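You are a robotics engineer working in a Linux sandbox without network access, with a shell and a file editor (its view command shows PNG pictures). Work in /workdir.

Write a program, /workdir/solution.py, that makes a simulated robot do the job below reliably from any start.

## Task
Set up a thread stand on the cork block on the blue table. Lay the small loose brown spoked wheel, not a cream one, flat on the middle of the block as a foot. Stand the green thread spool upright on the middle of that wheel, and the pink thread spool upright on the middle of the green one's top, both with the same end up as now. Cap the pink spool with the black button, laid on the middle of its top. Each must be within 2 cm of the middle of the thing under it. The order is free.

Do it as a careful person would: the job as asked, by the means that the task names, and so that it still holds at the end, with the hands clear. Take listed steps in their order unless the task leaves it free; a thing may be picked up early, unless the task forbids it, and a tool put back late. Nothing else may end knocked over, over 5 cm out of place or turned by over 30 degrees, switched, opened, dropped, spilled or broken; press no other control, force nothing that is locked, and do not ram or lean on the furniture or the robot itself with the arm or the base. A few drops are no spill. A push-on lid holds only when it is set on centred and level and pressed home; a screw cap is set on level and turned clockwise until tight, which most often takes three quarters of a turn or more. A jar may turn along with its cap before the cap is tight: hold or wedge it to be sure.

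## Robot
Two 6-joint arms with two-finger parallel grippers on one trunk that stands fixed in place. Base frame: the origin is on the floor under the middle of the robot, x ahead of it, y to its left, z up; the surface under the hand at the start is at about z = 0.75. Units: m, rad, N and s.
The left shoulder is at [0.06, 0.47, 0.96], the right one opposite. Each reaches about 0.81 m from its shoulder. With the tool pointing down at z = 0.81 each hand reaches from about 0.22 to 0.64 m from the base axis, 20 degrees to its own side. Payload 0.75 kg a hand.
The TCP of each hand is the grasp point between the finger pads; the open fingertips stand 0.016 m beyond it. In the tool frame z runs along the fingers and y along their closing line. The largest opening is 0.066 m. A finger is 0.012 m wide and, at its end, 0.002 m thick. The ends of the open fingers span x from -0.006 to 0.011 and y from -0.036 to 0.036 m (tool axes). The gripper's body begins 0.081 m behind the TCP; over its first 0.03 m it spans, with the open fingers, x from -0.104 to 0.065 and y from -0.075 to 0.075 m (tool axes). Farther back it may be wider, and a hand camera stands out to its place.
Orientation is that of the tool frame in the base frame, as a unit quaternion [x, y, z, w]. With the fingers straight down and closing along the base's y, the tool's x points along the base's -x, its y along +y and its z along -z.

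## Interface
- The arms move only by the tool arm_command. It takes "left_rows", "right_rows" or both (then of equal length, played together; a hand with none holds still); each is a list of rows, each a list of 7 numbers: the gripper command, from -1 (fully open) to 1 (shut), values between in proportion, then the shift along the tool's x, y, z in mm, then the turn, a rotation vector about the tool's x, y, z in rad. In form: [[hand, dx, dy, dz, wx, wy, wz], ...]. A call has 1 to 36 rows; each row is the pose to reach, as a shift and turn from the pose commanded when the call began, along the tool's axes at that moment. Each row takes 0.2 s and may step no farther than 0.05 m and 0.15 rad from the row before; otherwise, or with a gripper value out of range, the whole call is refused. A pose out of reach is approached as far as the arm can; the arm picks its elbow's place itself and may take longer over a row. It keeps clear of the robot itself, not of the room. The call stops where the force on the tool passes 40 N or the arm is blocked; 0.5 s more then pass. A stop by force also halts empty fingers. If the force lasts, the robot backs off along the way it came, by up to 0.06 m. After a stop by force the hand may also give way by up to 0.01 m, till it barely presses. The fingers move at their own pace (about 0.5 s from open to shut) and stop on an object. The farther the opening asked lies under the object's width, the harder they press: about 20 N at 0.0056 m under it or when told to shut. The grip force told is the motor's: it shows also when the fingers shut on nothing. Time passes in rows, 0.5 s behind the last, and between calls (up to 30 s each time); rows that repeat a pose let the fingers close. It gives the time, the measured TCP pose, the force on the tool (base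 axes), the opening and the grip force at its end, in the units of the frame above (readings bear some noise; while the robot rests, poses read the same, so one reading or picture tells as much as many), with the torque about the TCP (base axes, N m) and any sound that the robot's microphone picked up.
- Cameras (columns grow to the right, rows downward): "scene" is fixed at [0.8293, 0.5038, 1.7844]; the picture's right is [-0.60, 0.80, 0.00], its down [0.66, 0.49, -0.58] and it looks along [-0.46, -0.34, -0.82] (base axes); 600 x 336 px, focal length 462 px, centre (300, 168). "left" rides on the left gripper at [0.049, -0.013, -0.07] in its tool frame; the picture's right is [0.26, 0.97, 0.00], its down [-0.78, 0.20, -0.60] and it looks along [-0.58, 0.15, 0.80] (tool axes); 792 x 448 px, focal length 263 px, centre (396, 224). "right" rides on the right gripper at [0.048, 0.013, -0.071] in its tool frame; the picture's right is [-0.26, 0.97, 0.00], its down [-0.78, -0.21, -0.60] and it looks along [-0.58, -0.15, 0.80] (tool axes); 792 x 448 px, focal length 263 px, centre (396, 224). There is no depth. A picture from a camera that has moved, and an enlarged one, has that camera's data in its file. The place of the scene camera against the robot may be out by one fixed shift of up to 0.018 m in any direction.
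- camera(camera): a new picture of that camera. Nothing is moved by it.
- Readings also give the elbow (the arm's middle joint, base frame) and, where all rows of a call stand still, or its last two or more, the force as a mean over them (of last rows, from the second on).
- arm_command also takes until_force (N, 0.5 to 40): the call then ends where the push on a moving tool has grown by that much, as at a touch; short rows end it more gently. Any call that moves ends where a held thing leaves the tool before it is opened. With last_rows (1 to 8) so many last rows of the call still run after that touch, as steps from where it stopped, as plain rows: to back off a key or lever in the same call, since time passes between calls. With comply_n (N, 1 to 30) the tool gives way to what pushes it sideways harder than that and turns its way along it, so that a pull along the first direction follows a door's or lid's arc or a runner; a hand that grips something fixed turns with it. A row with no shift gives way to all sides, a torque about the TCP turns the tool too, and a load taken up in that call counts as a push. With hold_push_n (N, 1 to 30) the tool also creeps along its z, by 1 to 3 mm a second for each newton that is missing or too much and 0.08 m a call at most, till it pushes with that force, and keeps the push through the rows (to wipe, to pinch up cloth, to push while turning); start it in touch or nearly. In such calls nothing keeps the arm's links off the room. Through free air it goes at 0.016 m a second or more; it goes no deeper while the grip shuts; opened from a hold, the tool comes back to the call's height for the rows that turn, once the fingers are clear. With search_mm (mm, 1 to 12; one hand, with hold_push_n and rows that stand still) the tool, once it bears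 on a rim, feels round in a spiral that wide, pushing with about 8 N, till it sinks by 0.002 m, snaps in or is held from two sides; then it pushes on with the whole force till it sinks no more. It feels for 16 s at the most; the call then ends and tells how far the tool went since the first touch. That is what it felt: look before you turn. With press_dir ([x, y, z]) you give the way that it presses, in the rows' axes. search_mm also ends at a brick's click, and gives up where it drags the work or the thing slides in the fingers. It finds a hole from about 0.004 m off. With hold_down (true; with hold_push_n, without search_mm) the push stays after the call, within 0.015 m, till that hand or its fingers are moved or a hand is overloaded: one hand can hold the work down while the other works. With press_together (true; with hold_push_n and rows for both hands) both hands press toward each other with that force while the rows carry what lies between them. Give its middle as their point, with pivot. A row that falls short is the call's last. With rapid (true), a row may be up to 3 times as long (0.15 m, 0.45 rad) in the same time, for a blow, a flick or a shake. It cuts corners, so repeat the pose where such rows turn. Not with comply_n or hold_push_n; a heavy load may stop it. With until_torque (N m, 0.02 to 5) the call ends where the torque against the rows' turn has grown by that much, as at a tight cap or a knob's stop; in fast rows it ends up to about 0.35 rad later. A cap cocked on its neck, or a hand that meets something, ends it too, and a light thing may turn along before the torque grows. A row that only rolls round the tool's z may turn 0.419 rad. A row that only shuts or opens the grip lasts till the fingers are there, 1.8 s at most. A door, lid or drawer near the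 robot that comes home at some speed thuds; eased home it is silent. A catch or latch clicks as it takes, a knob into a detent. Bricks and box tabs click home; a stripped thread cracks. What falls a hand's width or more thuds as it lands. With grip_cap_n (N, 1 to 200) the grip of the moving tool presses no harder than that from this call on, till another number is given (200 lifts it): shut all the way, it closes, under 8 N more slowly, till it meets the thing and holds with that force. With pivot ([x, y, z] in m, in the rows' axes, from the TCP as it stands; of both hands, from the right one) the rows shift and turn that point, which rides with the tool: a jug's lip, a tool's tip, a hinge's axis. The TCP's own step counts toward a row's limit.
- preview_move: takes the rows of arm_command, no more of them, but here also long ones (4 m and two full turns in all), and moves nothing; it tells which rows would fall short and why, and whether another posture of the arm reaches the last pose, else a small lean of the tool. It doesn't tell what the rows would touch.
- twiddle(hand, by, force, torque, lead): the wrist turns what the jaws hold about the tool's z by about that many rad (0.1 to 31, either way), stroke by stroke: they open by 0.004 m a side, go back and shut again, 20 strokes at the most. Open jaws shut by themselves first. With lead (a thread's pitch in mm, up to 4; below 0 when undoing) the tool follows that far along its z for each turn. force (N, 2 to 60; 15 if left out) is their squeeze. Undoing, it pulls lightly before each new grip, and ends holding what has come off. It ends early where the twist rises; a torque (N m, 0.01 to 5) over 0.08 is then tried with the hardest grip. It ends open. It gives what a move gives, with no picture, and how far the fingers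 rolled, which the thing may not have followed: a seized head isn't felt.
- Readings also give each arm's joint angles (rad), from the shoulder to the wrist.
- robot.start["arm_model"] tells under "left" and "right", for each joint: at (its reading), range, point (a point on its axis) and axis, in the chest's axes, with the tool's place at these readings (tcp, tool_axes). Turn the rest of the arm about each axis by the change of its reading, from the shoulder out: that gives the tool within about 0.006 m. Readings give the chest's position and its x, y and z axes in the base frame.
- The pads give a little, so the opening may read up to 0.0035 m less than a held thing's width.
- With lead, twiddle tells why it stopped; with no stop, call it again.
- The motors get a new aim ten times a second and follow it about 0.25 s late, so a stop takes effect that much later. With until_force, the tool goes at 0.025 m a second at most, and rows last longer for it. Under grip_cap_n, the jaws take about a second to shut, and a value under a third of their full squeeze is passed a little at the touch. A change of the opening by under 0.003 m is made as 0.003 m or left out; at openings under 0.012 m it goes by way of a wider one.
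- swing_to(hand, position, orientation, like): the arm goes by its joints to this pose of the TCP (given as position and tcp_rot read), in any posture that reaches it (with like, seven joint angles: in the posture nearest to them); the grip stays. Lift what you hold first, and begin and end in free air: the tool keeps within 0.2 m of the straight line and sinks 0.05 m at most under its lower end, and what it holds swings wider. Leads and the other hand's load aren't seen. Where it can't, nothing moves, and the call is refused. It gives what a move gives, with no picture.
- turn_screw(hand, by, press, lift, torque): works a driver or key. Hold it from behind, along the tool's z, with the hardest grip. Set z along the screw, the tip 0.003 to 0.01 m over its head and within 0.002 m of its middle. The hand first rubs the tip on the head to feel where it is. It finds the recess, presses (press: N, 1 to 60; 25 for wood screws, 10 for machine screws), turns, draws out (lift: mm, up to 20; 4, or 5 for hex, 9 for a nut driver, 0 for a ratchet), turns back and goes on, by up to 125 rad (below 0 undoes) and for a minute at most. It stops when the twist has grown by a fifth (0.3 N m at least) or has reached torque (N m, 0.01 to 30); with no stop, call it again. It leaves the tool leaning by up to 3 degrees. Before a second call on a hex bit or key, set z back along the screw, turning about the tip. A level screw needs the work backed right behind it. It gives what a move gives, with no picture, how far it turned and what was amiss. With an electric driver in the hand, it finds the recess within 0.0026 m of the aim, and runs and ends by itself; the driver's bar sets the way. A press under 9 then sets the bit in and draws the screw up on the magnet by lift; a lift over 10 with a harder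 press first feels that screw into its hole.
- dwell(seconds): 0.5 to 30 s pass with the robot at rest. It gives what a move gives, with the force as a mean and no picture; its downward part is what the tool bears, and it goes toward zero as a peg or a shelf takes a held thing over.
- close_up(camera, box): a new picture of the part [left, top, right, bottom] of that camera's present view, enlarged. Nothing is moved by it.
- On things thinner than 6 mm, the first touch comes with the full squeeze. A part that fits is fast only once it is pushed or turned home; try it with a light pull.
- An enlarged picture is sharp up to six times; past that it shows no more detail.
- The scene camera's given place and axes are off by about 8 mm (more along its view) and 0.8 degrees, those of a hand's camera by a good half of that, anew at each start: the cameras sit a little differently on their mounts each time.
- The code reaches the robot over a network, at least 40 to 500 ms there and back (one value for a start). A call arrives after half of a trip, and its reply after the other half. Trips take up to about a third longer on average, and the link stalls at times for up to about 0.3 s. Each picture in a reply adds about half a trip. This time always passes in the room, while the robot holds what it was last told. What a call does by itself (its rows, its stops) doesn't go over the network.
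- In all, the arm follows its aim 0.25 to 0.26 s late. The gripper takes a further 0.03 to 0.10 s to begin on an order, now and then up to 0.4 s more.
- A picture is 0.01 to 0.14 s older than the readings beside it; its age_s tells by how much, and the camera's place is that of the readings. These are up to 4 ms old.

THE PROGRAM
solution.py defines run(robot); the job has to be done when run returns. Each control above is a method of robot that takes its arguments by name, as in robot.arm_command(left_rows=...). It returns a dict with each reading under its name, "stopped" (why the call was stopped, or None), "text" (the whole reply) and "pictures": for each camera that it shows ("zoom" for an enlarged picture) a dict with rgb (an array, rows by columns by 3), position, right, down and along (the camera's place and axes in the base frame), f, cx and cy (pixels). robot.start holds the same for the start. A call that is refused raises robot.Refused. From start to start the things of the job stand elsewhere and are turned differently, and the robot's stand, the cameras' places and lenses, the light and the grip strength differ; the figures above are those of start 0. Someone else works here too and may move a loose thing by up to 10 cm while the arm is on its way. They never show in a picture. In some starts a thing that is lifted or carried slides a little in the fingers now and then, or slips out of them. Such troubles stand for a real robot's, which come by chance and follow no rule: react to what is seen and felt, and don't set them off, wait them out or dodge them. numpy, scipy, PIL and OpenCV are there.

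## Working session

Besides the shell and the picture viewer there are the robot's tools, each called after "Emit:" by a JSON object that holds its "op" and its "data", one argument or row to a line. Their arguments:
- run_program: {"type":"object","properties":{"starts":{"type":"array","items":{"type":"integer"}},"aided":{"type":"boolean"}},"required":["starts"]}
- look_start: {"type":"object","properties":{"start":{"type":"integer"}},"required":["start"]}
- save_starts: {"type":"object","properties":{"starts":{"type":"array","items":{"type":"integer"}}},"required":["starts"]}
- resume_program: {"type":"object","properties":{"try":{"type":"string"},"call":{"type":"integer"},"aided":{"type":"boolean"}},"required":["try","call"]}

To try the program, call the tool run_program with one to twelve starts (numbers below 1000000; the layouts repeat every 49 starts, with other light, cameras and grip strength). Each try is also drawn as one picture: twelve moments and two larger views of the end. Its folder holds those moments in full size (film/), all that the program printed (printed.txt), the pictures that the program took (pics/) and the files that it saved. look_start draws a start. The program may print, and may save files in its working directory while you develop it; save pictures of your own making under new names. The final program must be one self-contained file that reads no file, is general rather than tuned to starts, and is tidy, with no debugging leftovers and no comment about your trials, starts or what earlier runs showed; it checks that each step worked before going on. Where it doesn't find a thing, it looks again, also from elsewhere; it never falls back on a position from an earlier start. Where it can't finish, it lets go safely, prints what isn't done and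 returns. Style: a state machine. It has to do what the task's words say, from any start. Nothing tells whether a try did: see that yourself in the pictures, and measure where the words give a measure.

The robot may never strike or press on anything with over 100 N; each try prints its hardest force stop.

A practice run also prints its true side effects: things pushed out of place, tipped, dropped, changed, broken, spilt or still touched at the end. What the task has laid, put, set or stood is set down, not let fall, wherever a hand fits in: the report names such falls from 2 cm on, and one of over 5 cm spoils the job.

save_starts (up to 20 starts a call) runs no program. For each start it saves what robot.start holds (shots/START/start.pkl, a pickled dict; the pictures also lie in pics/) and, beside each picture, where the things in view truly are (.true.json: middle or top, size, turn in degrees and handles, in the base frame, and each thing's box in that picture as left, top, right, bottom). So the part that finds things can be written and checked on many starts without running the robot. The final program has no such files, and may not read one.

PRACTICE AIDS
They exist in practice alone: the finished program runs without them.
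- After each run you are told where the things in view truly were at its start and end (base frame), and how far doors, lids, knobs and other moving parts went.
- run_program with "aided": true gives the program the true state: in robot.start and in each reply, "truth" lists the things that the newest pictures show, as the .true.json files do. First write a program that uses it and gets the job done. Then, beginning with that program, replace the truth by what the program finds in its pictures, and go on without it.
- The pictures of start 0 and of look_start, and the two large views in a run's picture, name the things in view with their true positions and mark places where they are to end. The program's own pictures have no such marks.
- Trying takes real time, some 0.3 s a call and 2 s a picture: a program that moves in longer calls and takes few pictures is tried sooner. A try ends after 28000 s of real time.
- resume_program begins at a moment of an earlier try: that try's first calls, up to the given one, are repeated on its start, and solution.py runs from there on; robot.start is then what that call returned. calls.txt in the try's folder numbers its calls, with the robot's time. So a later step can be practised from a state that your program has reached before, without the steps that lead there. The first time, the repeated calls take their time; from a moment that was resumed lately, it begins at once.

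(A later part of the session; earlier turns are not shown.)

Emit:
{"op": "run_program", "data": {
  "starts": [78,79,80,40,41,42,43,44,45,46,47,48]
}}

```text
start 78: the program ran to its end; ended at 288 s after 159 calls; force stops 0; side effects: none; picture: runs/018_start78/film.png
truly, at the start (base frame, m): spare wheel middle [0.275, 0.067, 0.751], turned 105.0 degrees; sanding block middle [0.507, 0.158, 0.765], turned 82.0 degrees; thread spool middle [0.452, 0.263, 0.771], turned -117.0 degrees; thread spool middle [0.373, 0.014, 0.771], turned -121.0 degrees; button middle [0.42, 0.002, 0.752], turned -116.0 degrees; button middle [0.4, -0.081, 0.752], turned -90.0 degrees; front bumper middle [0.543, 0.377, 0.751], turned -12.0 degrees; axle bar middle [0.583, 0.33, 0.751], turned -80.0 degrees; rear bumper middle [0.567, 0.41, 0.751], turned -49.0 degrees; hub disc middle [0.594, 0.372, 0.751], turned -132.0 degrees; spoked wheel middle [0.604, 0.268, 0.751], turned 6.0 degrees; nose panel middle [0.612, 0.34, 0.751], turned -101.0 degrees; hub disc middle [0.586, 0.433, 0.751], turned -25.0 degrees; display base middle [0.555, -0.205, 0.756], turned -90.0 degrees; seat side middle [0.642, 0.324, 0.751], turned -68.0 degrees; floor plate middle [0.647, 0.301, 0.754], turned -123.0 degrees
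truly, at the end (base frame, m): spare wheel middle [0.506, 0.156, 0.781], turned 162.0 degrees; sanding block middle [0.507, 0.158, 0.765], turned 82.0 degrees; thread spool middle [0.506, 0.157, 0.804], turned -124.0 degrees; thread spool middle [0.507, 0.156, 0.847], turned -99.0 degrees; button middle [0.507, 0.155, 0.87], turned -82.0 degrees; kitchen scale tare button middle [0.534, -0.635, 0.909], slid to -0.0 (shut 0.0, open 0.002); kitchen scale middle [0.62, -0.58, 0.899], turned -90.0 degrees; front bumper middle [0.543, 0.377, 0.751], turned -12.0 degrees; wood chip middle [0.528, 0.324, 0.751], turned -102.0 degrees; rear bumper middle [0.567, 0.41, 0.751], turned -49.0 degrees; hub disc middle [0.586, 0.433, 0.751], turned -25.0 degrees; plywood trial strip middle [0.505, -0.81, 0.891], turned -90.0 degrees
truly, parts that move: kitchen scale tare button slides from 0 (shut) to 2 (open) mm: -0 at the start, -0 to -0 on the way, -0 at the end
The thread stand is built. Off the middle: brown wheel 1.7 mm, green spool 0.2 mm, pink spool 0.7 mm, black button 1.0 mm

start 79: the program ran to its end; ended at 361 s after 205 calls; force stops 0; side effects: none; picture: runs/018_start79/film.png
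truly, at the start (base frame, m): spare wheel middle [0.312, -0.097, 0.751], turned 78.0 degrees; sanding block middle [0.46, 0.095, 0.765], turned 145.0 degrees; thread spool middle [0.273, 0.085, 0.771], turned 145.0 degrees; thread spool middle [0.433, -0.052, 0.771], turned 178.0 degrees; button middle [0.515, 0.014, 0.752], turned -75.0 degrees; front bumper middle [0.365, 0.333, 0.751], turned 33.0 degrees; axle bar middle [0.426, 0.327, 0.751], turned -35.0 degrees; spoked wheel middle [0.485, 0.298, 0.751], turned 51.0 degrees; hub disc middle [0.405, 0.365, 0.751], turned -87.0 degrees; rear bumper middle [0.359, 0.373, 0.751], turned -4.0 degrees; nose panel middle [0.44, 0.355, 0.751], turned -56.0 degrees; seat side middle [0.472, 0.364, 0.751], turned -23.0 degrees; floor plate middle [0.492, 0.352, 0.754], turned -78.0 degrees; hub disc middle [0.356, 0.402, 0.751], turned 20.0 degrees; spoked wheel middle [0.519, 0.334, 0.751], turned 55.0 degrees; wing mirror middle [0.456, 0.399, 0.751], turned -71.0 degrees
truly, at the end (base frame, m): spare wheel middle [0.457, 0.095, 0.781], turned 100.0 degrees; sanding block middle [0.459, 0.096, 0.765], turned 145.0 degrees; thread spool middle [0.458, 0.095, 0.804], turned 176.0 degrees; thread spool middle [0.458, 0.094, 0.847], turned -171.0 degrees; button middle [0.457, 0.094, 0.87], turned -96.0 degrees; side panel middle [0.35, 0.478, 0.807], turned 63.0 degrees; side panel middle [0.335, 0.485, 0.757], turned 63.0 degrees; wing mirror middle [0.267, 0.534, 0.751], turned 85.0 degrees; hub disc middle [0.356, 0.402, 0.751], turned 20.0 degrees; rear bumper middle [0.359, 0.373, 0.751], turned -4.0 degrees; front bumper middle [0.365, 0.333, 0.751], turned 33.0 degrees; spent plywood sheet middle [0.173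, 0.633, 0.751], turned 52.0 degrees; cross strip middle [0.505, 0.427, 0.758], turned -63.0 degrees; seat bar middle [0.51, 0.424, 0.751], turned 116.0 degrees; floor plate middle [0.492, 0.352, 0.754], turned -78.0 degrees; spoked wheel middle [0.515, 0.374, 0.751], turned 39.0 degrees
APPROACH: the green spool is no longer where it was
APPROACH: the black button is no longer where it was
The thread stand is built. Off the middle: brown wheel 1.6 mm, green spool 0.7 mm, pink spool 1.1 mm, black button 2.0 mm

start 80: the program ran to its end; ended at 397 s after 202 calls; force stops 0; side effects: none; picture: runs/018_start80/film.png
truly, at the start (base frame, m): spare wheel middle [0.246, -0.206, 0.751], turned -172.0 degrees; sanding block middle [0.45, -0.13, 0.765], turned 125.0 degrees; thread spool middle [0.269, 0.078, 0.771], turned -41.0 degrees; thread spool middle [0.455, -0.32, 0.771], turned 108.0 degrees; button middle [0.43, -0.284, 0.752], turned -90.0 degrees; button middle [0.4, -0.374, 0.752], turned -90.0 degrees; display base middle [0.555, -0.305, 0.756], turned -90.0 degrees
truly, at the end (base frame, m): spare wheel middle [0.45, -0.13, 0.781], turned 48.0 degrees; sanding block middle [0.45, -0.13, 0.765], turned 125.0 degrees; thread spool middle [0.45, -0.128, 0.804], turned -65.0 degrees; thread spool middle [0.45, -0.129, 0.847], turned 128.0 degrees; button middle [0.45, -0.129, 0.87], turned -81.0 degrees; button middle [0.4, -0.374, 0.752], turned -90.0 degrees; kitchen scale middle [0.62, -0.68, 0.899], turned -90.0 degrees; display base middle [0.555, -0.305, 0.756], turned -90.0 degrees; front bumper middle [0.543, 0.277, 0.751], turned -12.0 degrees
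CARRY: the right arm was stopped: stopped in row 19 (right hand): the held thing left the tool; the commanded pose is now the measured one
APPROACH: the green spool is no longer where it was
The thread stand is built. Off the middle: brown wheel 0.1 mm, green spool 2.3 mm, pink spool 0.7 mm, black button 0.6 mm

start 40: the program ran to its end; ended at 372 s after 199 calls; force stops 0; side effects: none; picture: runs/018_start40/film.png
truly, at the start (base frame, m): spare wheel middle [0.253, -0.148, 0.751], turned 20.0 degrees; sanding block middle [0.442, 0.105, 0.765], turned -94.0 degrees; thread spool middle [0.373, 0.082, 0.771], turned -152.0 degrees; thread spool middle [0.344, -0.176, 0.771], turned 82.0 degrees; button middle [0.427, -0.148, 0.752], turned -121.0 degrees; button middle [0.4, -0.268, 0.752], turned -90.0 degrees; display base middle [0.555, -0.205, 0.756], turned -90.0 degrees; plywood sheet middle [0.625, 0.015, 0.751], turned -8.0 degrees; hub disc middle [0.666, 0.046, 0.751], turned -8.0 degrees; tin of beeswax middle [0.73, -0.17, 0.762], turned -90.0 degrees; spoked wheel middle [0.604, 0.268, 0.751], turned 6.0 degrees; axle bar middle [0.583, 0.33, 0.751], turned -80.0 degrees; spoked wheel middle [0.653, 0.268, 0.751], turned 10.0 degrees; front bumper middle [0.543, 0.377, 0.751], turned -12.0 degrees
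truly, at the end (base frame, m): spare wheel middle [0.441, 0.104, 0.781], turned 65.0 degrees; sanding block middle [0.442, 0.105, 0.765], turned -94.0 degrees; thread spool middle [0.442, 0.104, 0.804], turned -174.0 degrees; thread spool middle [0.442, 0.105, 0.847], turned 107.0 degrees; button middle [0.442, 0.107, 0.87], turned -150.0 degrees; kitchen scale tare button middle [0.534, -0.635, 0.909], slid to -0.0 (shut 0.0, open 0.002); button middle [0.4, -0.268, 0.752], turned -90.0 degrees; kitchen scale middle [0.62, -0.58, 0.899], turned -90.0 degrees; front bumper middle [0.543, 0.377, 0.751], turned -12.0 degrees; wood chip middle [0.528, 0.324, 0.751], turned -102.0 degrees; rear bumper middle [0.567, 0.41, 0.751], turned -49.0 degrees; hub disc middle [0.586, 0.433, 0.751], turned -25.0 degrees; side panel middle [0.635, 0.49, 0.807], turned 18.0 degrees; plywood trial strip middle [0.505, -0.81, 0.891], turned -90.0 degrees
truly, parts that move: kitchen scale tare button slides from 0 (shut) to 2 (open) mm: -0 at the start, -0 to -0 on the way, -0 at the end
APPROACH: the pink spool is no longer where it was
The thread stand is built. Off the middle: brown wheel 0.4 mm, green spool 1.9 mm, pink spool 0.1 mm, black button 3.1 mm

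start 41: the program ran to its end; ended at 305 s after 173 calls; force stops 0; side effects: none; picture: runs/018_start41/film.png
truly, at the start (base frame, m): spare wheel middle [0.322, 0.002, 0.751], turned -80.0 degrees; sanding block middle [0.541, 0.101, 0.765], turned 100.0 degrees; thread spool middle [0.261, 0.096, 0.771], turned 116.0 degrees; thread spool middle [0.374, -0.028, 0.771], turned -128.0 degrees; button middle [0.423, -0.047, 0.752], turned -153.0 degrees; button middle [0.4, -0.157, 0.752], turned -90.0 degrees; front bumper middle [0.543, 0.327, 0.751], turned -12.0 degrees; axle bar middle [0.583, 0.28, 0.751], turned -80.0 degrees; spoked wheel middle [0.604, 0.218, 0.751], turned 6.0 degrees; rear bumper middle [0.567, 0.36, 0.751], turned -49.0 degrees; display base middle [0.555, -0.255, 0.756], turned -90.0 degrees; hub disc middle [0.594, 0.322, 0.751], turned -132.0 degrees; nose panel middle [0.612, 0.29, 0.751], turned -101.0 degrees; hub disc middle [0.586, 0.383, 0.751], turned -25.0 degrees; floor plate middle [0.647, 0.251, 0.754], turned -123.0 degrees; seat side middle [0.642, 0.274, 0.751], turned -68.0 degrees
truly, at the end (base frame, m): spare wheel middle [0.539, 0.101, 0.781], turned -101.0 degrees; sanding block middle [0.541, 0.101, 0.765], turned 100.0 degrees; thread spool middle [0.54, 0.1, 0.804], turned -174.0 degrees; thread spool middle [0.54, 0.102, 0.847], turned -108.0 degrees; button middle [0.539, 0.1, 0.871], turned -136.0 degrees; kitchen scale tare button middle [0.534, -0.685, 0.909], slid to -0.0 (shut 0.0, open 0.002); kitchen scale middle [0.62, -0.63, 0.899], turned -90.0 degrees; front bumper middle [0.543, 0.327, 0.751], turned -12.0 degrees; rear bumper middle [0.567, 0.36, 0.751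], turned -49.0 degrees; button middle [0.4, -0.157, 0.752], turned -90.0 degrees
truly, parts that move: kitchen scale tare button slides from 0 (shut) to 2 (open) mm: -0 at the start, -0 to -0 on the way, -0 at the end
INSPECT: the cork block is not where it was
The thread stand is built. Off the middle: brown wheel 1.8 mm, green spool 1.8 mm, pink spool 1.7 mm, black button 1.8 mm

start 42: the program ran to its end; ended at 265 s after 161 calls; force stops 0; side effects: none; picture: runs/018_start42/film.png
truly, at the start (base frame, m): spare wheel middle [0.306, 0.225, 0.751], turned -127.0 degrees; sanding block middle [0.519, 0.166, 0.765], turned -148.0 degrees; thread spool middle [0.362, 0.397, 0.771], turned 50.0 degrees; thread spool middle [0.378, -0.032, 0.771], turned 127.0 degrees; button middle [0.43, -0.015, 0.752], turned -90.0 degrees; front bumper middle [0.543, 0.327, 0.751], turned -12.0 degrees; button middle [0.4, -0.105, 0.752], turned -90.0 degrees; rear bumper middle [0.567, 0.36, 0.751], turned -49.0 degrees; hub disc middle [0.586, 0.383, 0.751], turned -25.0 degrees; axle bar middle [0.583, 0.28, 0.751], turned -80.0 degrees; hub disc middle [0.594, 0.322, 0.751], turned -132.0 degrees; side panel middle [0.635, 0.44, 0.807], turned 18.0 degrees; dashboard middle [0.616, 0.391, 0.751], turned -109.0 degrees; nose panel middle [0.612, 0.29, 0.751], turned -101.0 degrees; windscreen frame middle [0.635, 0.469, 0.789], turned 108.0 degrees; console rib middle [0.64, 0.39, 0.751], turned -99.0 degrees
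truly, at the end (base frame, m): spare wheel middle [0.518, 0.168, 0.781], turned -115.0 degrees; sanding block middle [0.519, 0.166, 0.765], turned -148.0 degrees; thread spool middle [0.519, 0.169, 0.804], turned 30.0 degrees; thread spool middle [0.518, 0.168, 0.847], turned 150.0 degrees; button middle [0.518, 0.168, 0.87], turned -71.0 degrees; kitchen scale tare button middle [0.534, -0.685, 0.909], slid to -0.0 (shut 0.0, open 0.002); kitchen scale middle [0.62, -0.63, 0.899], turned -90.0 degrees; front bumper middle [0.543, 0.327, 0.751], turned -12.0 degrees; rear bumper middle [0.567, 0.36, 0.751], turned -49.0 degrees; wood chip middle [0.528, 0.274, 0.751], turned -102.0 degrees; side panel middle [0.635, 0.44, 0.807], turned 18.0 degrees; hub disc middle [0.586, 0.383, 0.751], turned -25.0 degrees
truly, parts that move: kitchen scale tare button slides from 0 (shut) to 2 (open) mm: -0 at the start, -0 to -0 on the way, -0 at the end
The thread stand is built. Off the middle: brown wheel 0.8 mm, green spool 1.7 mm, pink spool 1.6 mm, black button 0.6 mm

start 43: the program ran to its end; ended at 319 s after 189 calls; force stops 0; side effects: none; picture: runs/018_start43/film.png
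truly, at the start (base frame, m): spare wheel middle [0.262, -0.047, 0.751], turned 157.0 degrees; sanding block middle [0.493, -0.014, 0.765], turned -34.0 degrees; thread spool middle [0.291, 0.172, 0.771], turned -106.0 degrees; thread spool middle [0.317, -0.161, 0.771], turned 130.0 degrees; button middle [0.377, -0.19, 0.752], turned -90.0 degrees; button middle [0.347, -0.28, 0.752], turned -90.0 degrees; display base middle [0.605, -0.305, 0.756], turned -90.0 degrees; front bumper middle [0.593, 0.277, 0.751], turned -12.0 degrees; plywood sheet middle [0.675, -0.085, 0.751], turned -8.0 degrees; axle bar middle [0.633, 0.23, 0.751], turned -80.0 degrees; spoked wheel middle [0.654, 0.168, 0.751], turned 6.0 degrees; rear bumper middle [0.617, 0.31, 0.751], turned -49.0 degrees; hub disc middle [0.644, 0.272, 0.751], turned -132.0 degrees; nose panel middle [0.662, 0.24, 0.751], turned -101.0 degrees; hub disc middle [0.716, -0.055, 0.751], turned -8.0 degrees; hub disc middle [0.636, 0.333, 0.751], turned -25.0 degrees
truly, at the end (base frame, m): spare wheel middle [0.493, -0.016, 0.781], turned 95.0 degrees; sanding block middle [0.493, -0.015, 0.765], turned -34.0 degrees; thread spool middle [0.494, -0.016, 0.804], turned -60.0 degrees; thread spool middle [0.493, -0.017, 0.847], turned 97.0 degrees; button middle [0.493, -0.016, 0.87], turned -56.0 degrees; button middle [0.347, -0.28, 0.752], turned -90.0 degrees
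INSPECT: the cork block is not where it was
The thread stand is built. Off the middle: brown wheel 0.9 mm, green spool 2.2 mm, pink spool 2.4 mm, black button 0.5 mm

start 44: the program ran to its end; ended at 293 s after 160 calls; force stops 0; side effects: none; picture: runs/018_start44/film.png
truly, at the start (base frame, m): spare wheel middle [0.239, 0.273, 0.751], turned 47.0 degrees; sanding block middle [0.504, 0.155, 0.765], turned -141.0 degrees; thread spool middle [0.251, 0.395, 0.771], turned 110.0 degrees; thread spool middle [0.28, 0.117, 0.771], turned -19.0 degrees; button middle [0.422, 0.05, 0.752], turned 146.0 degrees; button middle [0.4, -0.03, 0.752], turned -90.0 degrees; front bumper middle [0.543, 0.327, 0.751], turned -12.0 degrees; rear bumper middle [0.567, 0.36, 0.751], turned -49.0 degrees; side panel middle [0.635, 0.44, 0.807], turned 18.0 degrees; hub disc middle [0.586, 0.383, 0.751], turned -25.0 degrees; windscreen frame middle [0.635, 0.469, 0.789], turned 108.0 degrees; dashboard middle [0.616, 0.391, 0.751], turned -109.0 degrees; side panel middle [0.63, 0.456, 0.757], turned 18.0 degrees; steering wheel middle [0.638, 0.455, 0.771], turned 108.0 degrees; hub disc middle [0.594, 0.322, 0.751], turned -132.0 degrees; wing mirror middle [0.616, 0.539, 0.751], turned 40.0 degrees
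truly, at the end (base frame, m): spare wheel middle [0.504, 0.155, 0.781], turned 179.0 degrees; sanding block middle [0.504, 0.155, 0.765], turned -141.0 degrees; thread spool middle [0.505, 0.156, 0.804], turned 169.0 degrees; thread spool middle [0.504, 0.155, 0.847], turned 5.0 degrees; button middle [0.504, 0.154, 0.87], turned 159.0 degrees; kitchen scale middle [0.62, -0.63, 0.899], turned -90.0 degrees; front bumper middle [0.543, 0.327, 0.751], turned -12.0 degrees; rear bumper middle [0.567, 0.36, 0.751], turned -49.0 degrees; wood chip middle [0.528, 0.274, 0.751], turned -102.0 degrees; side panel middle [0.635, 0.44, 0.807], turned 18.0 degrees; hub disc middle [0.586, 0.383, 0.751], turned -25.0 degrees
The thread stand is built. Off the middle: brown wheel 0.2 mm, green spool 0.9 mm, pink spool 1.3 mm, black button 1.4 mm

start 45: the program ran to its end; ended at 283 s after 174 calls; force stops 0; side effects: none; picture: runs/018_start45/film.png
truly, at the start (base frame, m): spare wheel middle [0.245, 0.172, 0.751], turned -84.0 degrees; sanding block middle [0.524, 0.157, 0.765], turned -98.0 degrees; thread spool middle [0.449, 0.227, 0.771], turned 140.0 degrees; thread spool middle [0.371, 0.133, 0.771], turned 115.0 degrees; button middle [0.523, 0.049, 0.752], turned -12.0 degrees; button middle [0.4, -0.096, 0.752], turned -90.0 degrees; side panel middle [0.635, 0.44, 0.807], turned 18.0 degrees; front bumper middle [0.543, 0.327, 0.751], turned -12.0 degrees; rear bumper middle [0.567, 0.36, 0.751], turned -49.0 degrees; hub disc middle [0.586, 0.383, 0.751], turned -25.0 degrees; windscreen frame middle [0.635, 0.468, 0.789], turned 108.0 degrees; dashboard middle [0.616, 0.391, 0.751], turned -109.0 degrees; steering wheel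 middle [0.638, 0.454, 0.771], turned 108.0 degrees; side panel middle [0.63, 0.456, 0.757], turned 18.0 degrees; bulkhead middle [0.658, 0.448, 0.78], turned 108.0 degrees; wing mirror middle [0.616, 0.539, 0.751], turned 40.0 degrees
truly, at the end (base frame, m): spare wheel middle [0.522, 0.157, 0.781], turned 40.0 degrees; sanding block middle [0.524, 0.157, 0.765], turned -98.0 degrees; thread spool middle [0.522, 0.158, 0.804], turned 122.0 degrees; thread spool middle [0.521, 0.158, 0.847], turned 127.0 degrees; button middle [0.522, 0.158, 0.87], turned -34.0 degrees; kitchen scale tare button middle [0.534, -0.685, 0.909], slid to -0.0 (shut 0.0, open 0.002); kitchen scale middle [0.62, -0.63, 0.899], turned -90.0 degrees; front bumper middle [0.543, 0.327, 0.751], turned -12.0 degrees; rear bumper middle [0.567, 0.36, 0.751], turned -49.0 degrees; wood chip middle [0.528, 0.274, 0.751], turned -102.0 degrees; side panel middle [0.635, 0.44, 0.807], turned 18.0 degrees; hub disc middle [0.586, 0.383, 0.751], turned -25.0 degrees
truly, parts that move: kitchen scale tare button slides from 0 (shut) to 2 (open) mm: -0 at the start, -0 to -0 on the way, -0 at the end
APPROACH: the green spool is no longer where it was
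The thread stand is built. Off the middle: brown wheel 1.1 mm, green spool 1.1 mm, pink spool 0.8 mm, black button 0.8 mm

start 46: the program ran to its end; ended at 246 s after 159 calls; force stops 0; side effects: none; picture: runs/018_start46/film.png
truly, at the start (base frame, m): spare wheel middle [0.301, 0.061, 0.751], turned -96.0 degrees; sanding block middle [0.512, -0.096, 0.765], turned 156.0 degrees; thread spool middle [0.39, 0.14, 0.771], turned 69.0 degrees; thread spool middle [0.288, -0.149, 0.771], turned -31.0 degrees; button middle [0.405, -0.19, 0.752], turned -90.0 degrees; button middle [0.375, -0.28, 0.752], turned -90.0 degrees; display base middle [0.605, -0.305, 0.756], turned -90.0 degrees; front bumper middle [0.593, 0.277, 0.751], turned -12.0 degrees; axle bar middle [0.633, 0.23, 0.751], turned -80.0 degrees; spoked wheel middle [0.654, 0.168, 0.751], turned 6.0 degrees; plywood sheet middle [0.675, -0.085, 0.751], turned -8.0 degrees; rear bumper middle [0.617, 0.31, 0.751], turned -49.0 degrees; hub disc middle [0.644, 0.272, 0.751], turned -132.0 degrees; nose panel middle [0.662, 0.24, 0.751], turned -101.0 degrees
truly, at the end (base frame, m): spare wheel middle [0.511, -0.097, 0.781], turned -136.0 degrees; sanding block middle [0.512, -0.096, 0.765], turned 156.0 degrees; thread spool middle [0.511, -0.097, 0.804], turned 29.0 degrees; thread spool middle [0.511, -0.096, 0.847], turned -78.0 degrees; button middle [0.511, -0.095, 0.87], turned -88.0 degrees; button middle [0.375, -0.28, 0.752], turned -90.0 degrees
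The thread stand is built. Off the middle: brown wheel 1.0 mm, green spool 1.0 mm, pink spool 0.8 mm, black button 0.4 mm

start 47: the program ran to its end; ended at 360 s after 195 calls; force stops 1, the hardest at 40 N; side effects: none; picture: runs/018_start47/film.png
truly, at the start (base frame, m): spare wheel middle [0.329, -0.015, 0.751], turned -16.0 degrees; sanding block middle [0.427, 0.045, 0.765], turned -107.0 degrees; thread spool middle [0.33, 0.038, 0.771], turned 60.0 degrees; thread spool middle [0.437, -0.198, 0.771], turned 137.0 degrees; button middle [0.423, -0.242, 0.752], turned -165.0 degrees; button middle [0.4, -0.3, 0.752], turned -90.0 degrees; display base middle [0.555, -0.205, 0.756], turned -90.0 degrees; plywood sheet middle [0.625, 0.015, 0.751], turned -8.0 degrees; hub disc middle [0.666, 0.046, 0.751], turned -8.0 degrees; spoked wheel middle [0.604, 0.268, 0.751], turned 6.0 degrees; axle bar middle [0.583, 0.33, 0.751], turned -80.0 degrees; tin of beeswax middle [0.73, -0.17, 0.762], turned -90.0 degrees; spoked wheel middle [0.653, 0.268, 0.751], turned 10.0 degrees
truly, at the end (base frame, m): spare wheel middle [0.424, 0.046, 0.781], turned 9.0 degrees; sanding block middle [0.427, 0.045, 0.765], turned -107.0 degrees; thread spool middle [0.425, 0.044, 0.804], turned 69.0 degrees; thread spool middle [0.424, 0.045, 0.847], turned -171.0 degrees; button middle [0.424, 0.045, 0.87], turned -160.0 degrees; kitchen scale tare button middle [0.534, -0.635, 0.909], slid to -0.0 (shut 0.0, open 0.002); button middle [0.4, -0.3, 0.752], turned -90.0 degrees; kitchen scale middle [0.62, -0.58, 0.899], turned -90.0 degrees; wood chip middle [0.528, 0.324, 0.751], turned -102.0 degrees
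truly, parts that move: left cupboard door turns from 0 (shut) to 108 (open) degrees: 0 at the start, 0 to 0 on the way, 0 at the end; kitchen scale tare button slides from 0 (shut) to 2 (open) mm: -0 at the start, -0 to -0 on the way, -0 at the end
APPROACH: the black button is no longer where it was
APPROACH: the right arm was stopped: stopped in row 10 (right hand): the force on the tool passed its limit at 40 N (the readings are from after the stop); the commanded pose is now the measured one
The thread stand is built. Off the middle: brown wheel 1.8 mm, green spool 2.0 mm, pink spool 3.7 mm, black button 0.3 mm

start 48: the program ran to its end; ended at 307 s after 168 calls; force stops 0; side effects: none; picture: runs/018_start48/film.png
truly, at the start (base frame, m): spare wheel middle [0.321, 0.024, 0.751], turned -79.0 degrees; sanding block middle [0.482, -0.036, 0.765], turned -118.0 degrees; thread spool middle [0.243, 0.162, 0.771], turned 70.0 degrees; thread spool middle [0.327, -0.064, 0.771], turned 12.0 degrees; button middle [0.403, -0.09, 0.752], turned -90.0 degrees; button middle [0.373, -0.18, 0.752], turned -90.0 degrees; display base middle [0.605, -0.205, 0.756], turned -90.0 degrees; plywood sheet middle [0.675, 0.015, 0.751], turned -8.0 degrees
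truly, at the end (base frame, m): spare wheel middle [0.483, -0.036, 0.781], turned -80.0 degrees; sanding block middle [0.482, -0.036, 0.765], turned -118.0 degrees; thread spool middle [0.483, -0.037, 0.804], turned 153.0 degrees; thread spool middle [0.482, -0.036, 0.847], turned 1.0 degrees; button middle [0.483, -0.036, 0.87], turned -82.0 degrees; kitchen scale tare button middle [0.584, -0.635, 0.909], slid to -0.0 (shut 0.0, open 0.002); button middle [0.373, -0.18, 0.752], turned -90.0 degrees; kitchen scale middle [0.67, -0.58, 0.899], turned -90.0 degrees; front bumper middle [0.593, 0.377, 0.751], turned -12.0 degrees
truly, parts that move: kitchen scale tare button slides from 0 (shut) to 2 (open) mm: -0 at the start, -0 to -0 on the way, -0 at the end
The thread stand is built. Off the middle: brown wheel 1.5 mm, green spool 1.0 mm, pink spool 2.3 mm, black button 0.5 mm
```

```bash
cd /workdir && cat src/*.py | cmp - solution.py && echo "solution.py = final build"; ls runs/018_start47 runs/018_start47/film; head -5 runs/018_start47/calls.txt | cut -c1-200; echo ...; tail -62 runs/018_start47/calls.txt | cut -c1-170
```

```text
solution.py = final build
runs/018_start47:
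calls.txt
film
film.png
pics
printed.txt
solution.py

runs/018_start47/film:
00_0s.png
01_32s.png
02_50s.png
03_75s.png
04_93s.png
05_115s.png
06_137s.png
07_162s.png
08_201s.png
09_261s.png
10_311s.png
11_360s.png
1 3.4 s arm_command
2 10.9 s arm_command
3 13.0 s arm_command
4 18.3 s arm_command
5 18.5 s close_up
...
134 239.2 s close_up
135 242.8 s arm_command
136 243.0 s close_up
137 245.6 s arm_command
138 249.3 s arm_command
139 254.5 s arm_command
140 254.7 s camera
141 255.0 s close_up
142 260.8 s arm_command
143 260.9 s camera
144 261.2 s close_up
145 264.0 s arm_command
146 264.2 s camera
147 264.5 s close_up
148 271.2 s arm_command
149 272.9 s arm_command
150 275.5 s arm_command
151 277.2 s arm_command
152 280.1 s arm_command
153 286.5 s arm_command
154 286.6 s camera
155 287.0 s close_up
156 293.5 s arm_command
157 293.6 s camera
158 294.0 s close_up
159 299.2 s arm_command
160 300.9 s arm_command
161 304.2 s arm_command
162 304.4 s close_up
163 308.0 s arm_command
164 308.2 s close_up
165 311.3 s arm_command
166 311.4 s close_up
167 314.1 s arm_command
168 314.2 s close_up
169 316.9 s arm_command
170 317.1 s close_up
171 318.9 s arm_command
172 319.1 s close_up
173 322.1 s arm_command
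174 322.2 s close_up
175 325.7 s arm_command
176 332.0 s arm_command
177 332.2 s close_up
178 332.4 s close_up
179 335.1 s arm_command
180 335.3 s close_up
181 335.6 s close_up
182 338.0 s arm_command
183 338.1 s close_up
184 338.4 s close_up
185 340.9 s arm_command
186 341.0 s close_up
187 341.3 s close_up
188 343.3 s arm_command
189 345.0 s arm_command
190 348.1 s arm_command
191 350.4 s arm_command
192 350.6 s camera
193 350.9 s close_up
194 355.7 s arm_command
195 360.3 s arm_command
```

View /workdir/runs/018_start47/film.png

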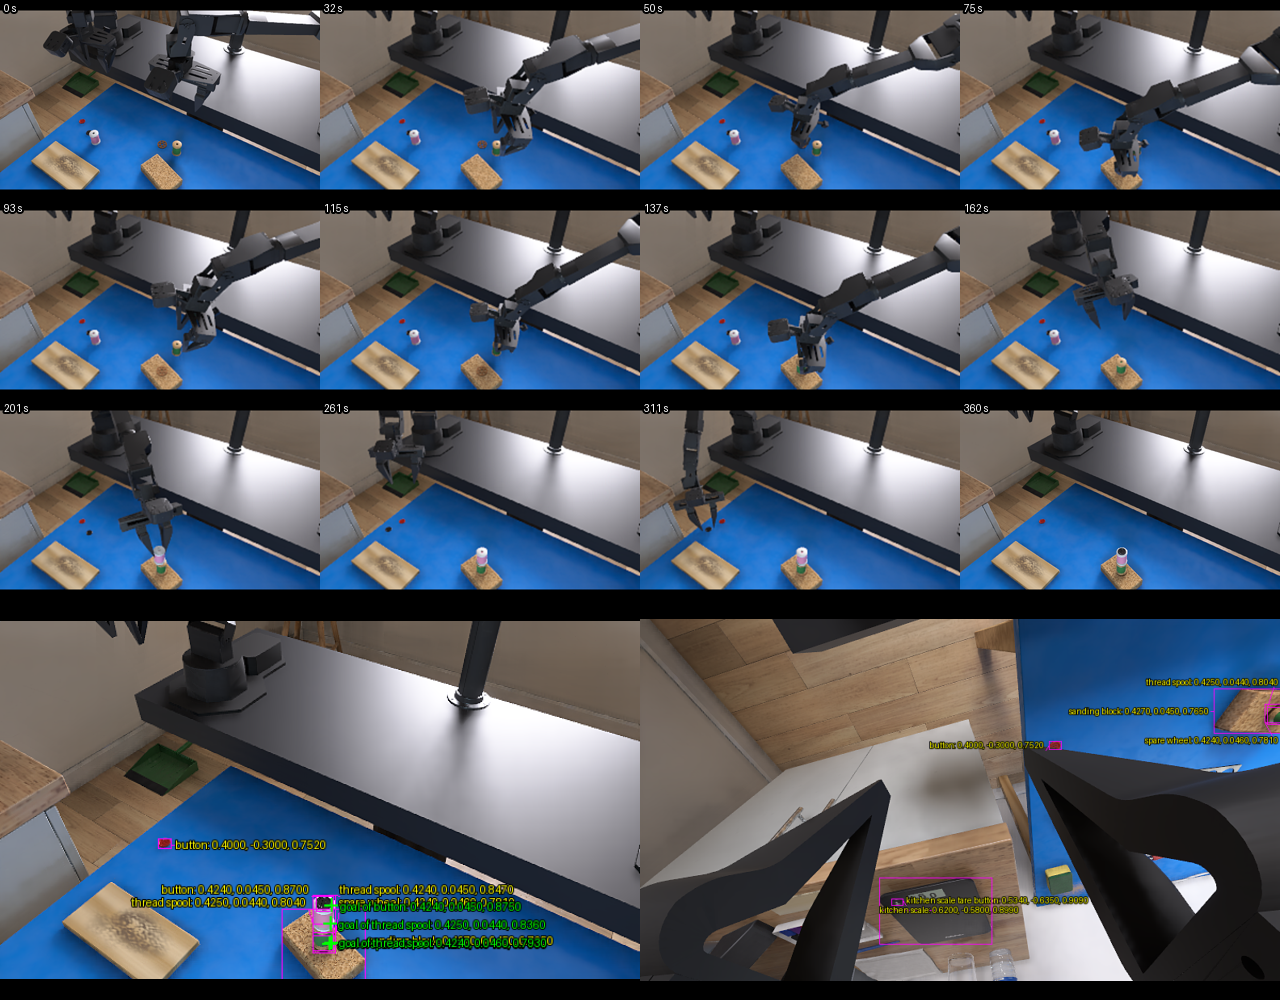

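```bash
cd /workdir; ls runs/018_start47; ls runs/018_start47/pics | tail -60; cat runs/018_start47/printed.txt; sed -n 135,165p runs/018_start47/calls.txt | cut -c1-260
```

```text
calls.txt
film
film.png
pics
printed.txt
solution.py
157_zoom.json
157_zoom.png
161_zoom.json
161_zoom.png
164_zoom.json
164_zoom.png
168_right.json
168_right.png
169_zoom.json
169_zoom.png
172_right.json
172_right.png
173_zoom.json
173_zoom.png
175_right.json
175_right.png
176_zoom.json
176_zoom.png
184_right.json
184_right.png
185_zoom.json
185_zoom.png
188_right.json
188_right.png
189_zoom.json
189_zoom.png
193_zoom.json
193_zoom.png
195_zoom.json
195_zoom.png
198_zoom.json
198_zoom.png
200_zoom.json
200_zoom.png
202_zoom.json
202_zoom.png
204_zoom.json
204_zoom.png
206_zoom.json
206_zoom.png
210_zoom.json
210_zoom.png
211_zoom.json
211_zoom.png
213_zoom.json
213_zoom.png
214_zoom.json
214_zoom.png
216_zoom.json
216_zoom.png
217_zoom.json
217_zoom.png
219_zoom.json
219_zoom.png
220_zoom.json
220_zoom.png
226_right.json
226_right.png
227_zoom.json
227_zoom.png
APPROACH: the black button is no longer where it was
APPROACH: the right arm was stopped: stopped in row 10 (right hand): the force on the tool passed its limit at 40 N (the readings are from after the stop); the commanded pose is now the measured one
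The thread stand is built. Off the middle: brown wheel 1.8 mm, green spool 2.0 mm, pink spool 3.7 mm, black button 0.3 mm
135 242.8 s arm_command
136 243.0 s close_up
137 245.6 s arm_command
138 249.3 s arm_command
139 254.5 s arm_command
140 254.7 s camera
141 255.0 s close_up
142 260.8 s arm_command
143 260.9 s camera
144 261.2 s close_up
145 264.0 s arm_command
146 264.2 s camera
147 264.5 s close_up
148 271.2 s arm_command
149 272.9 s arm_command
150 275.5 s arm_command
151 277.2 s arm_command
152 280.1 s arm_command
153 286.5 s arm_command
154 286.6 s camera
155 287.0 s close_up
156 293.5 s arm_command
157 293.6 s camera
158 294.0 s close_up
159 299.2 s arm_command
160 300.9 s arm_command
161 304.2 s arm_command
162 304.4 s close_up
163 308.0 s arm_command
164 308.2 s close_up
165 311.3 s arm_command
```

```bash
cd /workdir; cat src/e_plan.py
```

```text
# ----------------------------------------------------------------------------- what is known

OFF_CENTRE = 13 * MM  # a thing farther than this from the middle of its support is set anew


@dataclass(eq=False)
class Thing:
    """What is known of one part of the stand. Its pose is None while it is missing or held."""
    kind: Kind
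    below: "Thing"                  # what it belongs on
    pose: Pose = None
    rests_on: "Thing" = None        # None for the table
    seen_by: Arm = None             # None for the scene camera
    lost_at: np.ndarray = None
    searches: int = 0               # whole searches that have failed since it was last seen
    misses: list = field(default_factory=list)  # places where a close look did not show it

    @property
    def name(self):
        return self.kind.name

    @property
    def top(self):
        return self.kind.top(self.pose)

    @property
    def offset(self):
        """How far it is from the middle of what it belongs on."""
        return flat_distance(self.pose.p, self.below.top)

    @property
    def stacked(self):
        """Whether it was last known on what it belongs on, and that likewise."""
        return self.below is None or (self.rests_on is self.below and self.below.stacked)

    @property
    def in_place(self):
        if self.pose is None or self.below is None:
            return self.pose is not None
        return self.stacked and self.below.in_place and self.offset < OFF_CENTRE

    def misses_at(self, place):
        return sum(flat_distance(miss, place) < 30 * MM for miss in self.misses)

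    def lose(self):
        if self.pose is not None:
            self.lost_at, self.pose = self.pose.p, None


class Layout:
    """The things of the job, in the order of the stand."""

    def __init__(self):
        self.things = []
        for kind in STAND:
            self.things.append(Thing(kind, self.things[-1] if self.things else None))
        self.block, self.wheel, self.green, self.pink, self.button = self.things
        self.floor = TABLE_Z

    @property
    def known(self):
        return [thing for thing in self.things if thing.pose is not None]

    @property
    def level(self):
        """How many things are in place, the block included."""
        return sum(thing.in_place for thing in self.things)

    def poses(self, built_to=None):
        """The known poses, or what they will be once the stand is built up to a thing."""
        poses = {thing: thing.pose for thing in self.known}
        for thing in self.things[self.level:self.things.index(built_to) + 1] if built_to else []:
            poses[thing] = Pose(thing.below.kind.top(poses[thing.below]))
        return poses

    def stand_height(self, thing):
        """The height of a thing's underside in the stand."""
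        return self.floor + sum(kind.height for kind in STAND[:STAND.index(thing.kind)])

    def settle(self, thing, pose, view, arm):
        """Note a thing that a view shows, on the support that suits its seen height best."""
        others = [other for other in self.known if other is not thing and thing is not self.block]
        options = []
        for support in (None, *others):
            height = support.top[2] if support else self.floor
            moved = view.slide(thing.kind, pose, height)
            if support:
                misfit = support.kind.distance(support.pose, moved.p - support.kind.height * UP) > 0
            else:
                misfit = any(other.kind.distance(other.pose, moved.p) < -3 * MM for other in others)
            options.append((abs(height - pose.p[2]) + 50 * MM * misfit, moved, support))
        _, pose, support = min(options, key=lambda option: option[0])
        if thing is self.block and thing.lost_at is not None:
            for other in self.known:
                if other.rests_on:
                    other.pose = other.pose.shifted(pose.p - thing.lost_at)
        thing.pose, thing.rests_on, thing.seen_by, thing.searches = pose, support, arm, 0

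    def take_stock(self, view, arm=None):
        """Note the missing things that a view shows on the table or on the block."""
        for thing in self.things:
            if thing.pose is not None:
                continue
            ruled_out = [miss for miss in thing.misses if thing.misses_at(miss) > 2]
            regions = [(np.append(WORK_MIDDLE, self.floor), WORK_REACH)]
            if self.block.pose is not None:
                regions.append((self.block.top, 70 * MM))
            for middle, reach in regions:
                seen = locate(view, thing.kind, middle, reach, ruled_out)
                if seen and not view.grazes(seen.pose.p):
                    self.settle(thing, seen.pose, view, arm)
                    break


# ----------------------------------------------------------------------------- planning

WORK_MIDDLE, WORK_REACH = np.array([0.45, 0.05]), (0.26, 0.55)
CEILING = TABLE_Z + 0.16  # fingertips at this height clear the finished stand
LEANS = np.radians([0, 8, 15, 21, 27, 33, 38, -10, -20])
SWIVELS = np.radians(np.arange(-120, 121, 15))


def jaw_for(kind):
    return 2 * kind.radius + 14 * MM


def grip_pose(kind, place, axes):
    """The tool's pose for gripping a thing that rests at a place.

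    A spool is taken by its thread, above its middle. For a thin thing the lowest corner
    of the fingertips goes down to the surface, just short of the thing's middle.
    """
    if not kind.thin:
        return Pose(place + 29 * MM * UP - axes @ [2.5 * MM, 0, TIP_Z - 5 * MM], axes)
    lean = lean_of(axes)
    side = np.clip(lean / 0.05, -1, 1)
    corner = axes @ [TIP_X + side * TIP_HALF_WIDTH, 0, TIP_Z]
    short = side * np.interp(abs(lean), [0.0, 0.14, 0.26, 0.66], [5.0, 3.5, 2.3, 0.6]) * MM
    return Pose(place + short * unit(axes[:, 0] * [1, 1, 0]) - corner, axes)


def backed_off(tool, distance):
    return tool.shifted(-distance * tool.R[:, 2])


def hovering(tool, height=CEILING):
    """The tool, drawn back along the fingers until their tips are at a height."""
    return backed_off(tool, (tool.apply(TIP_Z * UP)[2] - height) / tool.R[2, 2])


def obstacles_for(arm, poses, but=None):
    """(model, pose, how well that pose is known) of all that an arm must keep clear of."""
    return [(DECK, DECK_POSE, 8 * MM)] + [
        (thing.kind, pose, (3 if thing.seen_by is arm else 6) * MM)
        for thing, pose in poses.items() if thing is not but]


def clearance(points, obstacles):
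    return min((kind.distance(pose, points).min() - doubt for kind, pose, doubt in obstacles),
               default=1.0)


def lookouts(arm, point, obstacles, height=CEILING):
    """Tool poses from which the camera sees a point aslant, those with a free view first."""
    taller = [(kind, pose, doubt) for kind, pose, doubt in obstacles
              if kind.top(pose)[2] > point[2] + 2 * MM and kind.distance(pose, point) > 0]
    found = []
    for swivel in np.radians([0, 35, -35, 70, -70]):
        for lean in (0.3, 0.42, 0.54, 0.66, 0.15, 0.0):
            axes = facing(arm.chain.bearing(point) + swivel, lean)
            tool = hovering(Pose(point + 8 * MM * axes[:, 0], axes), height)
            if arm.chain.reaches(tool):
                sight = np.linspace(point, (tool @ arm.mount).p, 30)
                found.append((clearance(sight, taller) < 10 * MM, tool))
                break
    return [tool for _, tool in sorted(found, key=lambda entry: entry[0])]


def clutter(view, kind, place, axes):
    """The share of the fingers' way to a thing that the view shows as anything but bare table."""
    reach = (kind.radius / MM + 4, kind.radius / MM + 13)
    spots = np.array([[x, side * y, 0] for x in (-7, 0, 7) for side in (-1, 1)
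                      for y in np.linspace(*reach, 4)]) * MM
    level = np.array([unit(axes[:, 0] * [1, 1, 0]), axes[:, 1], UP])
    blue, seen = view.lookup(view.colour_map("blue", 1.0), view.project(place + spots @ level))
    return float(np.mean((1 - blue) * seen))


def best_stance(arm, kind, place, lean, obstacles, view=None):
    """The (cost, tool axes) at this lean that are least awkward, in reach and clear; or None."""
    hand = hand_points(jaw_for(kind))
    hand = np.vstack([hand - back * MM * UP for back in (0, 30, 70, 110)])
    near = [(other, pose, doubt) for other, pose, doubt in obstacles
            if other.top(pose)[2] > place[2] + MM and other.distance(pose, place) < 0.2]
    options = []
    for swivel in SWIVELS:
        tool = grip_pose(kind, place, facing(arm.chain.bearing(place) + swivel, lean))
        stretch = arm.chain.stretch(tool.shifted(30 * MM * UP))
        room = clearance(tool.apply(hand), near) if stretch < LONGEST_STRETCH else -1.0
        if room > 0:
            cost = (0.5 * swivel ** 2 + (max(0.0, stretch - 0.53) / 0.02) ** 2
                    + (max(0.0, 12 * MM - room) / (5 * MM)) ** 2)
            options.append((cost + (20 * clutter(view, kind, place, tool.R) if view else 0), tool))
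    for cost, tool in sorted(options, key=lambda option: option[0]):
        above_it = (tool, tool.shifted(30 * MM * UP), hovering(tool))
        if all(map(arm.chain.reaches, above_it)):
            return cost, tool.R
    return None


@dataclass(frozen=True, eq=False)
class Job:
    """One thing's move, with the tool's axes for taking and for leaving it.

    It goes onto the middle of another thing, or to a spot on that thing or on the table.
    """
    cost: float
    thing: Thing
    arm: Arm
    take: np.ndarray
    leave: np.ndarray
    onto: Thing
    spot: np.ndarray = None


class Planner:
    """Chooses which thing moves next, where to, and with which hand and stance."""

    def __init__(self, arms, layout):
        self.arms, self.layout = arms, layout
        self.arm = arms[0]   # the arm at work, which is preferred
        self.table = None    # the scene camera's view, which shows the free spots
        self.closely = {}    # a thing's latest view from the hand, which shows what lies by it
        self.failed = []     # jobs that went wrong, whose stances are avoided

    def plan(self, thing, poses, spot=None):
        """The best job that puts a thing in its place, or on a spot of the table; or None."""
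        kind, onto = thing.kind, thing.below if spot is None else None
        target = onto.kind.top(poses[onto]) if onto else spot
        view = self.closely.get(thing) if thing.rests_on is None else None
        jobs = []
        for arm in self.arms:
            obstacles = obstacles_for(arm, poses, thing)
            for lean in LEANS:
                take = best_stance(arm, kind, poses[thing].p, lean, obstacles, view)
                leave = take and best_stance(arm, kind, target, lean, obstacles)
                if leave:
                    awkward = (lean / 0.22 if kind.thin else (lean - 0.15) / 0.3) ** 2
                    failures = sum(job.thing is thing and job.arm is arm
                                   and abs(lean_of(job.take) - lean) < 0.01 for job in self.failed)
                    cost = take[0] + leave[0] + awkward + (arm is not self.arm) + failures ** 2
                    jobs.append(Job(cost, thing, arm, take[1], leave[1], onto, spot))
        return min(jobs, key=lambda job: job.cost, default=None)

    def free_spots(self, thing):
        """Bare spots of the table, the roomy ones near the thing first."""
        others = {other: pose for other, pose in self.layout.poses().items() if other is not thing}
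        bare = self.table.colour_map("blue", 1.0)
        surroundings = np.vstack([ring(r * MM, 0, 12) for r in (10, 25, 40)])
        spots = []
        for x in np.arange(0.27, 0.53, 0.035):
            for y in np.arange(-0.3, 0.4, 0.035):
                spot = np.array([x, y, self.layout.floor])
                blue, seen = self.table.lookup(bare, self.table.project(spot + surroundings))
                room = min(other.kind.distance(pose, spot) for other, pose in others.items())
                if np.mean(blue * seen) > 0.93 and room > 45 * MM:
                    spots.append((flat_distance(spot, thing.pose.p) - 3 * min(room, 0.11), spot))
        return [spot for _, spot in sorted(spots, key=lambda entry: entry[0])]

    def plan_aside(self, thing):
        """A job that moves a thing to a free spot from which it can later go onto the stand."""
        future = self.layout.poses(thing.below)
        for spot in self.free_spots(thing)[:30:2]:
            job = self.plan(thing, self.layout.poses(), spot)
            if job and self.plan(thing, {**future, thing: Pose(spot)}):
                return job
        return None

    def next_job(self):
        """The thing to move next and its job, which is None if no hand can do it.

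        Whatever lies astray on the stand comes off first. A thing that no hand can bring to
        the stand in one go is moved aside, and so is a button that the stand would shut in.
        """
        layout = self.layout
        due, poses = layout.things[layout.level], layout.poses()
        strays = [thing for thing in layout.known if thing.rests_on and not thing.in_place]
        thing = max(strays, key=lambda stray: stray.top[2], default=due)
        direct = thing is due and len(strays) < 2 and thing.rests_on in (None, layout.block)
        job = direct and self.plan(thing, poses) or self.plan_aside(thing)
        if job is None and thing.seen_by and layout.level > 2:
            job = self.plan_aside(due.below)
        elif thing is layout.pink and layout.button.pose is not None and direct:
            if not self.plan(layout.button, layout.poses(layout.pink)):
                job = self.plan_aside(layout.button) or job
        return job.thing if job else thing, job
```

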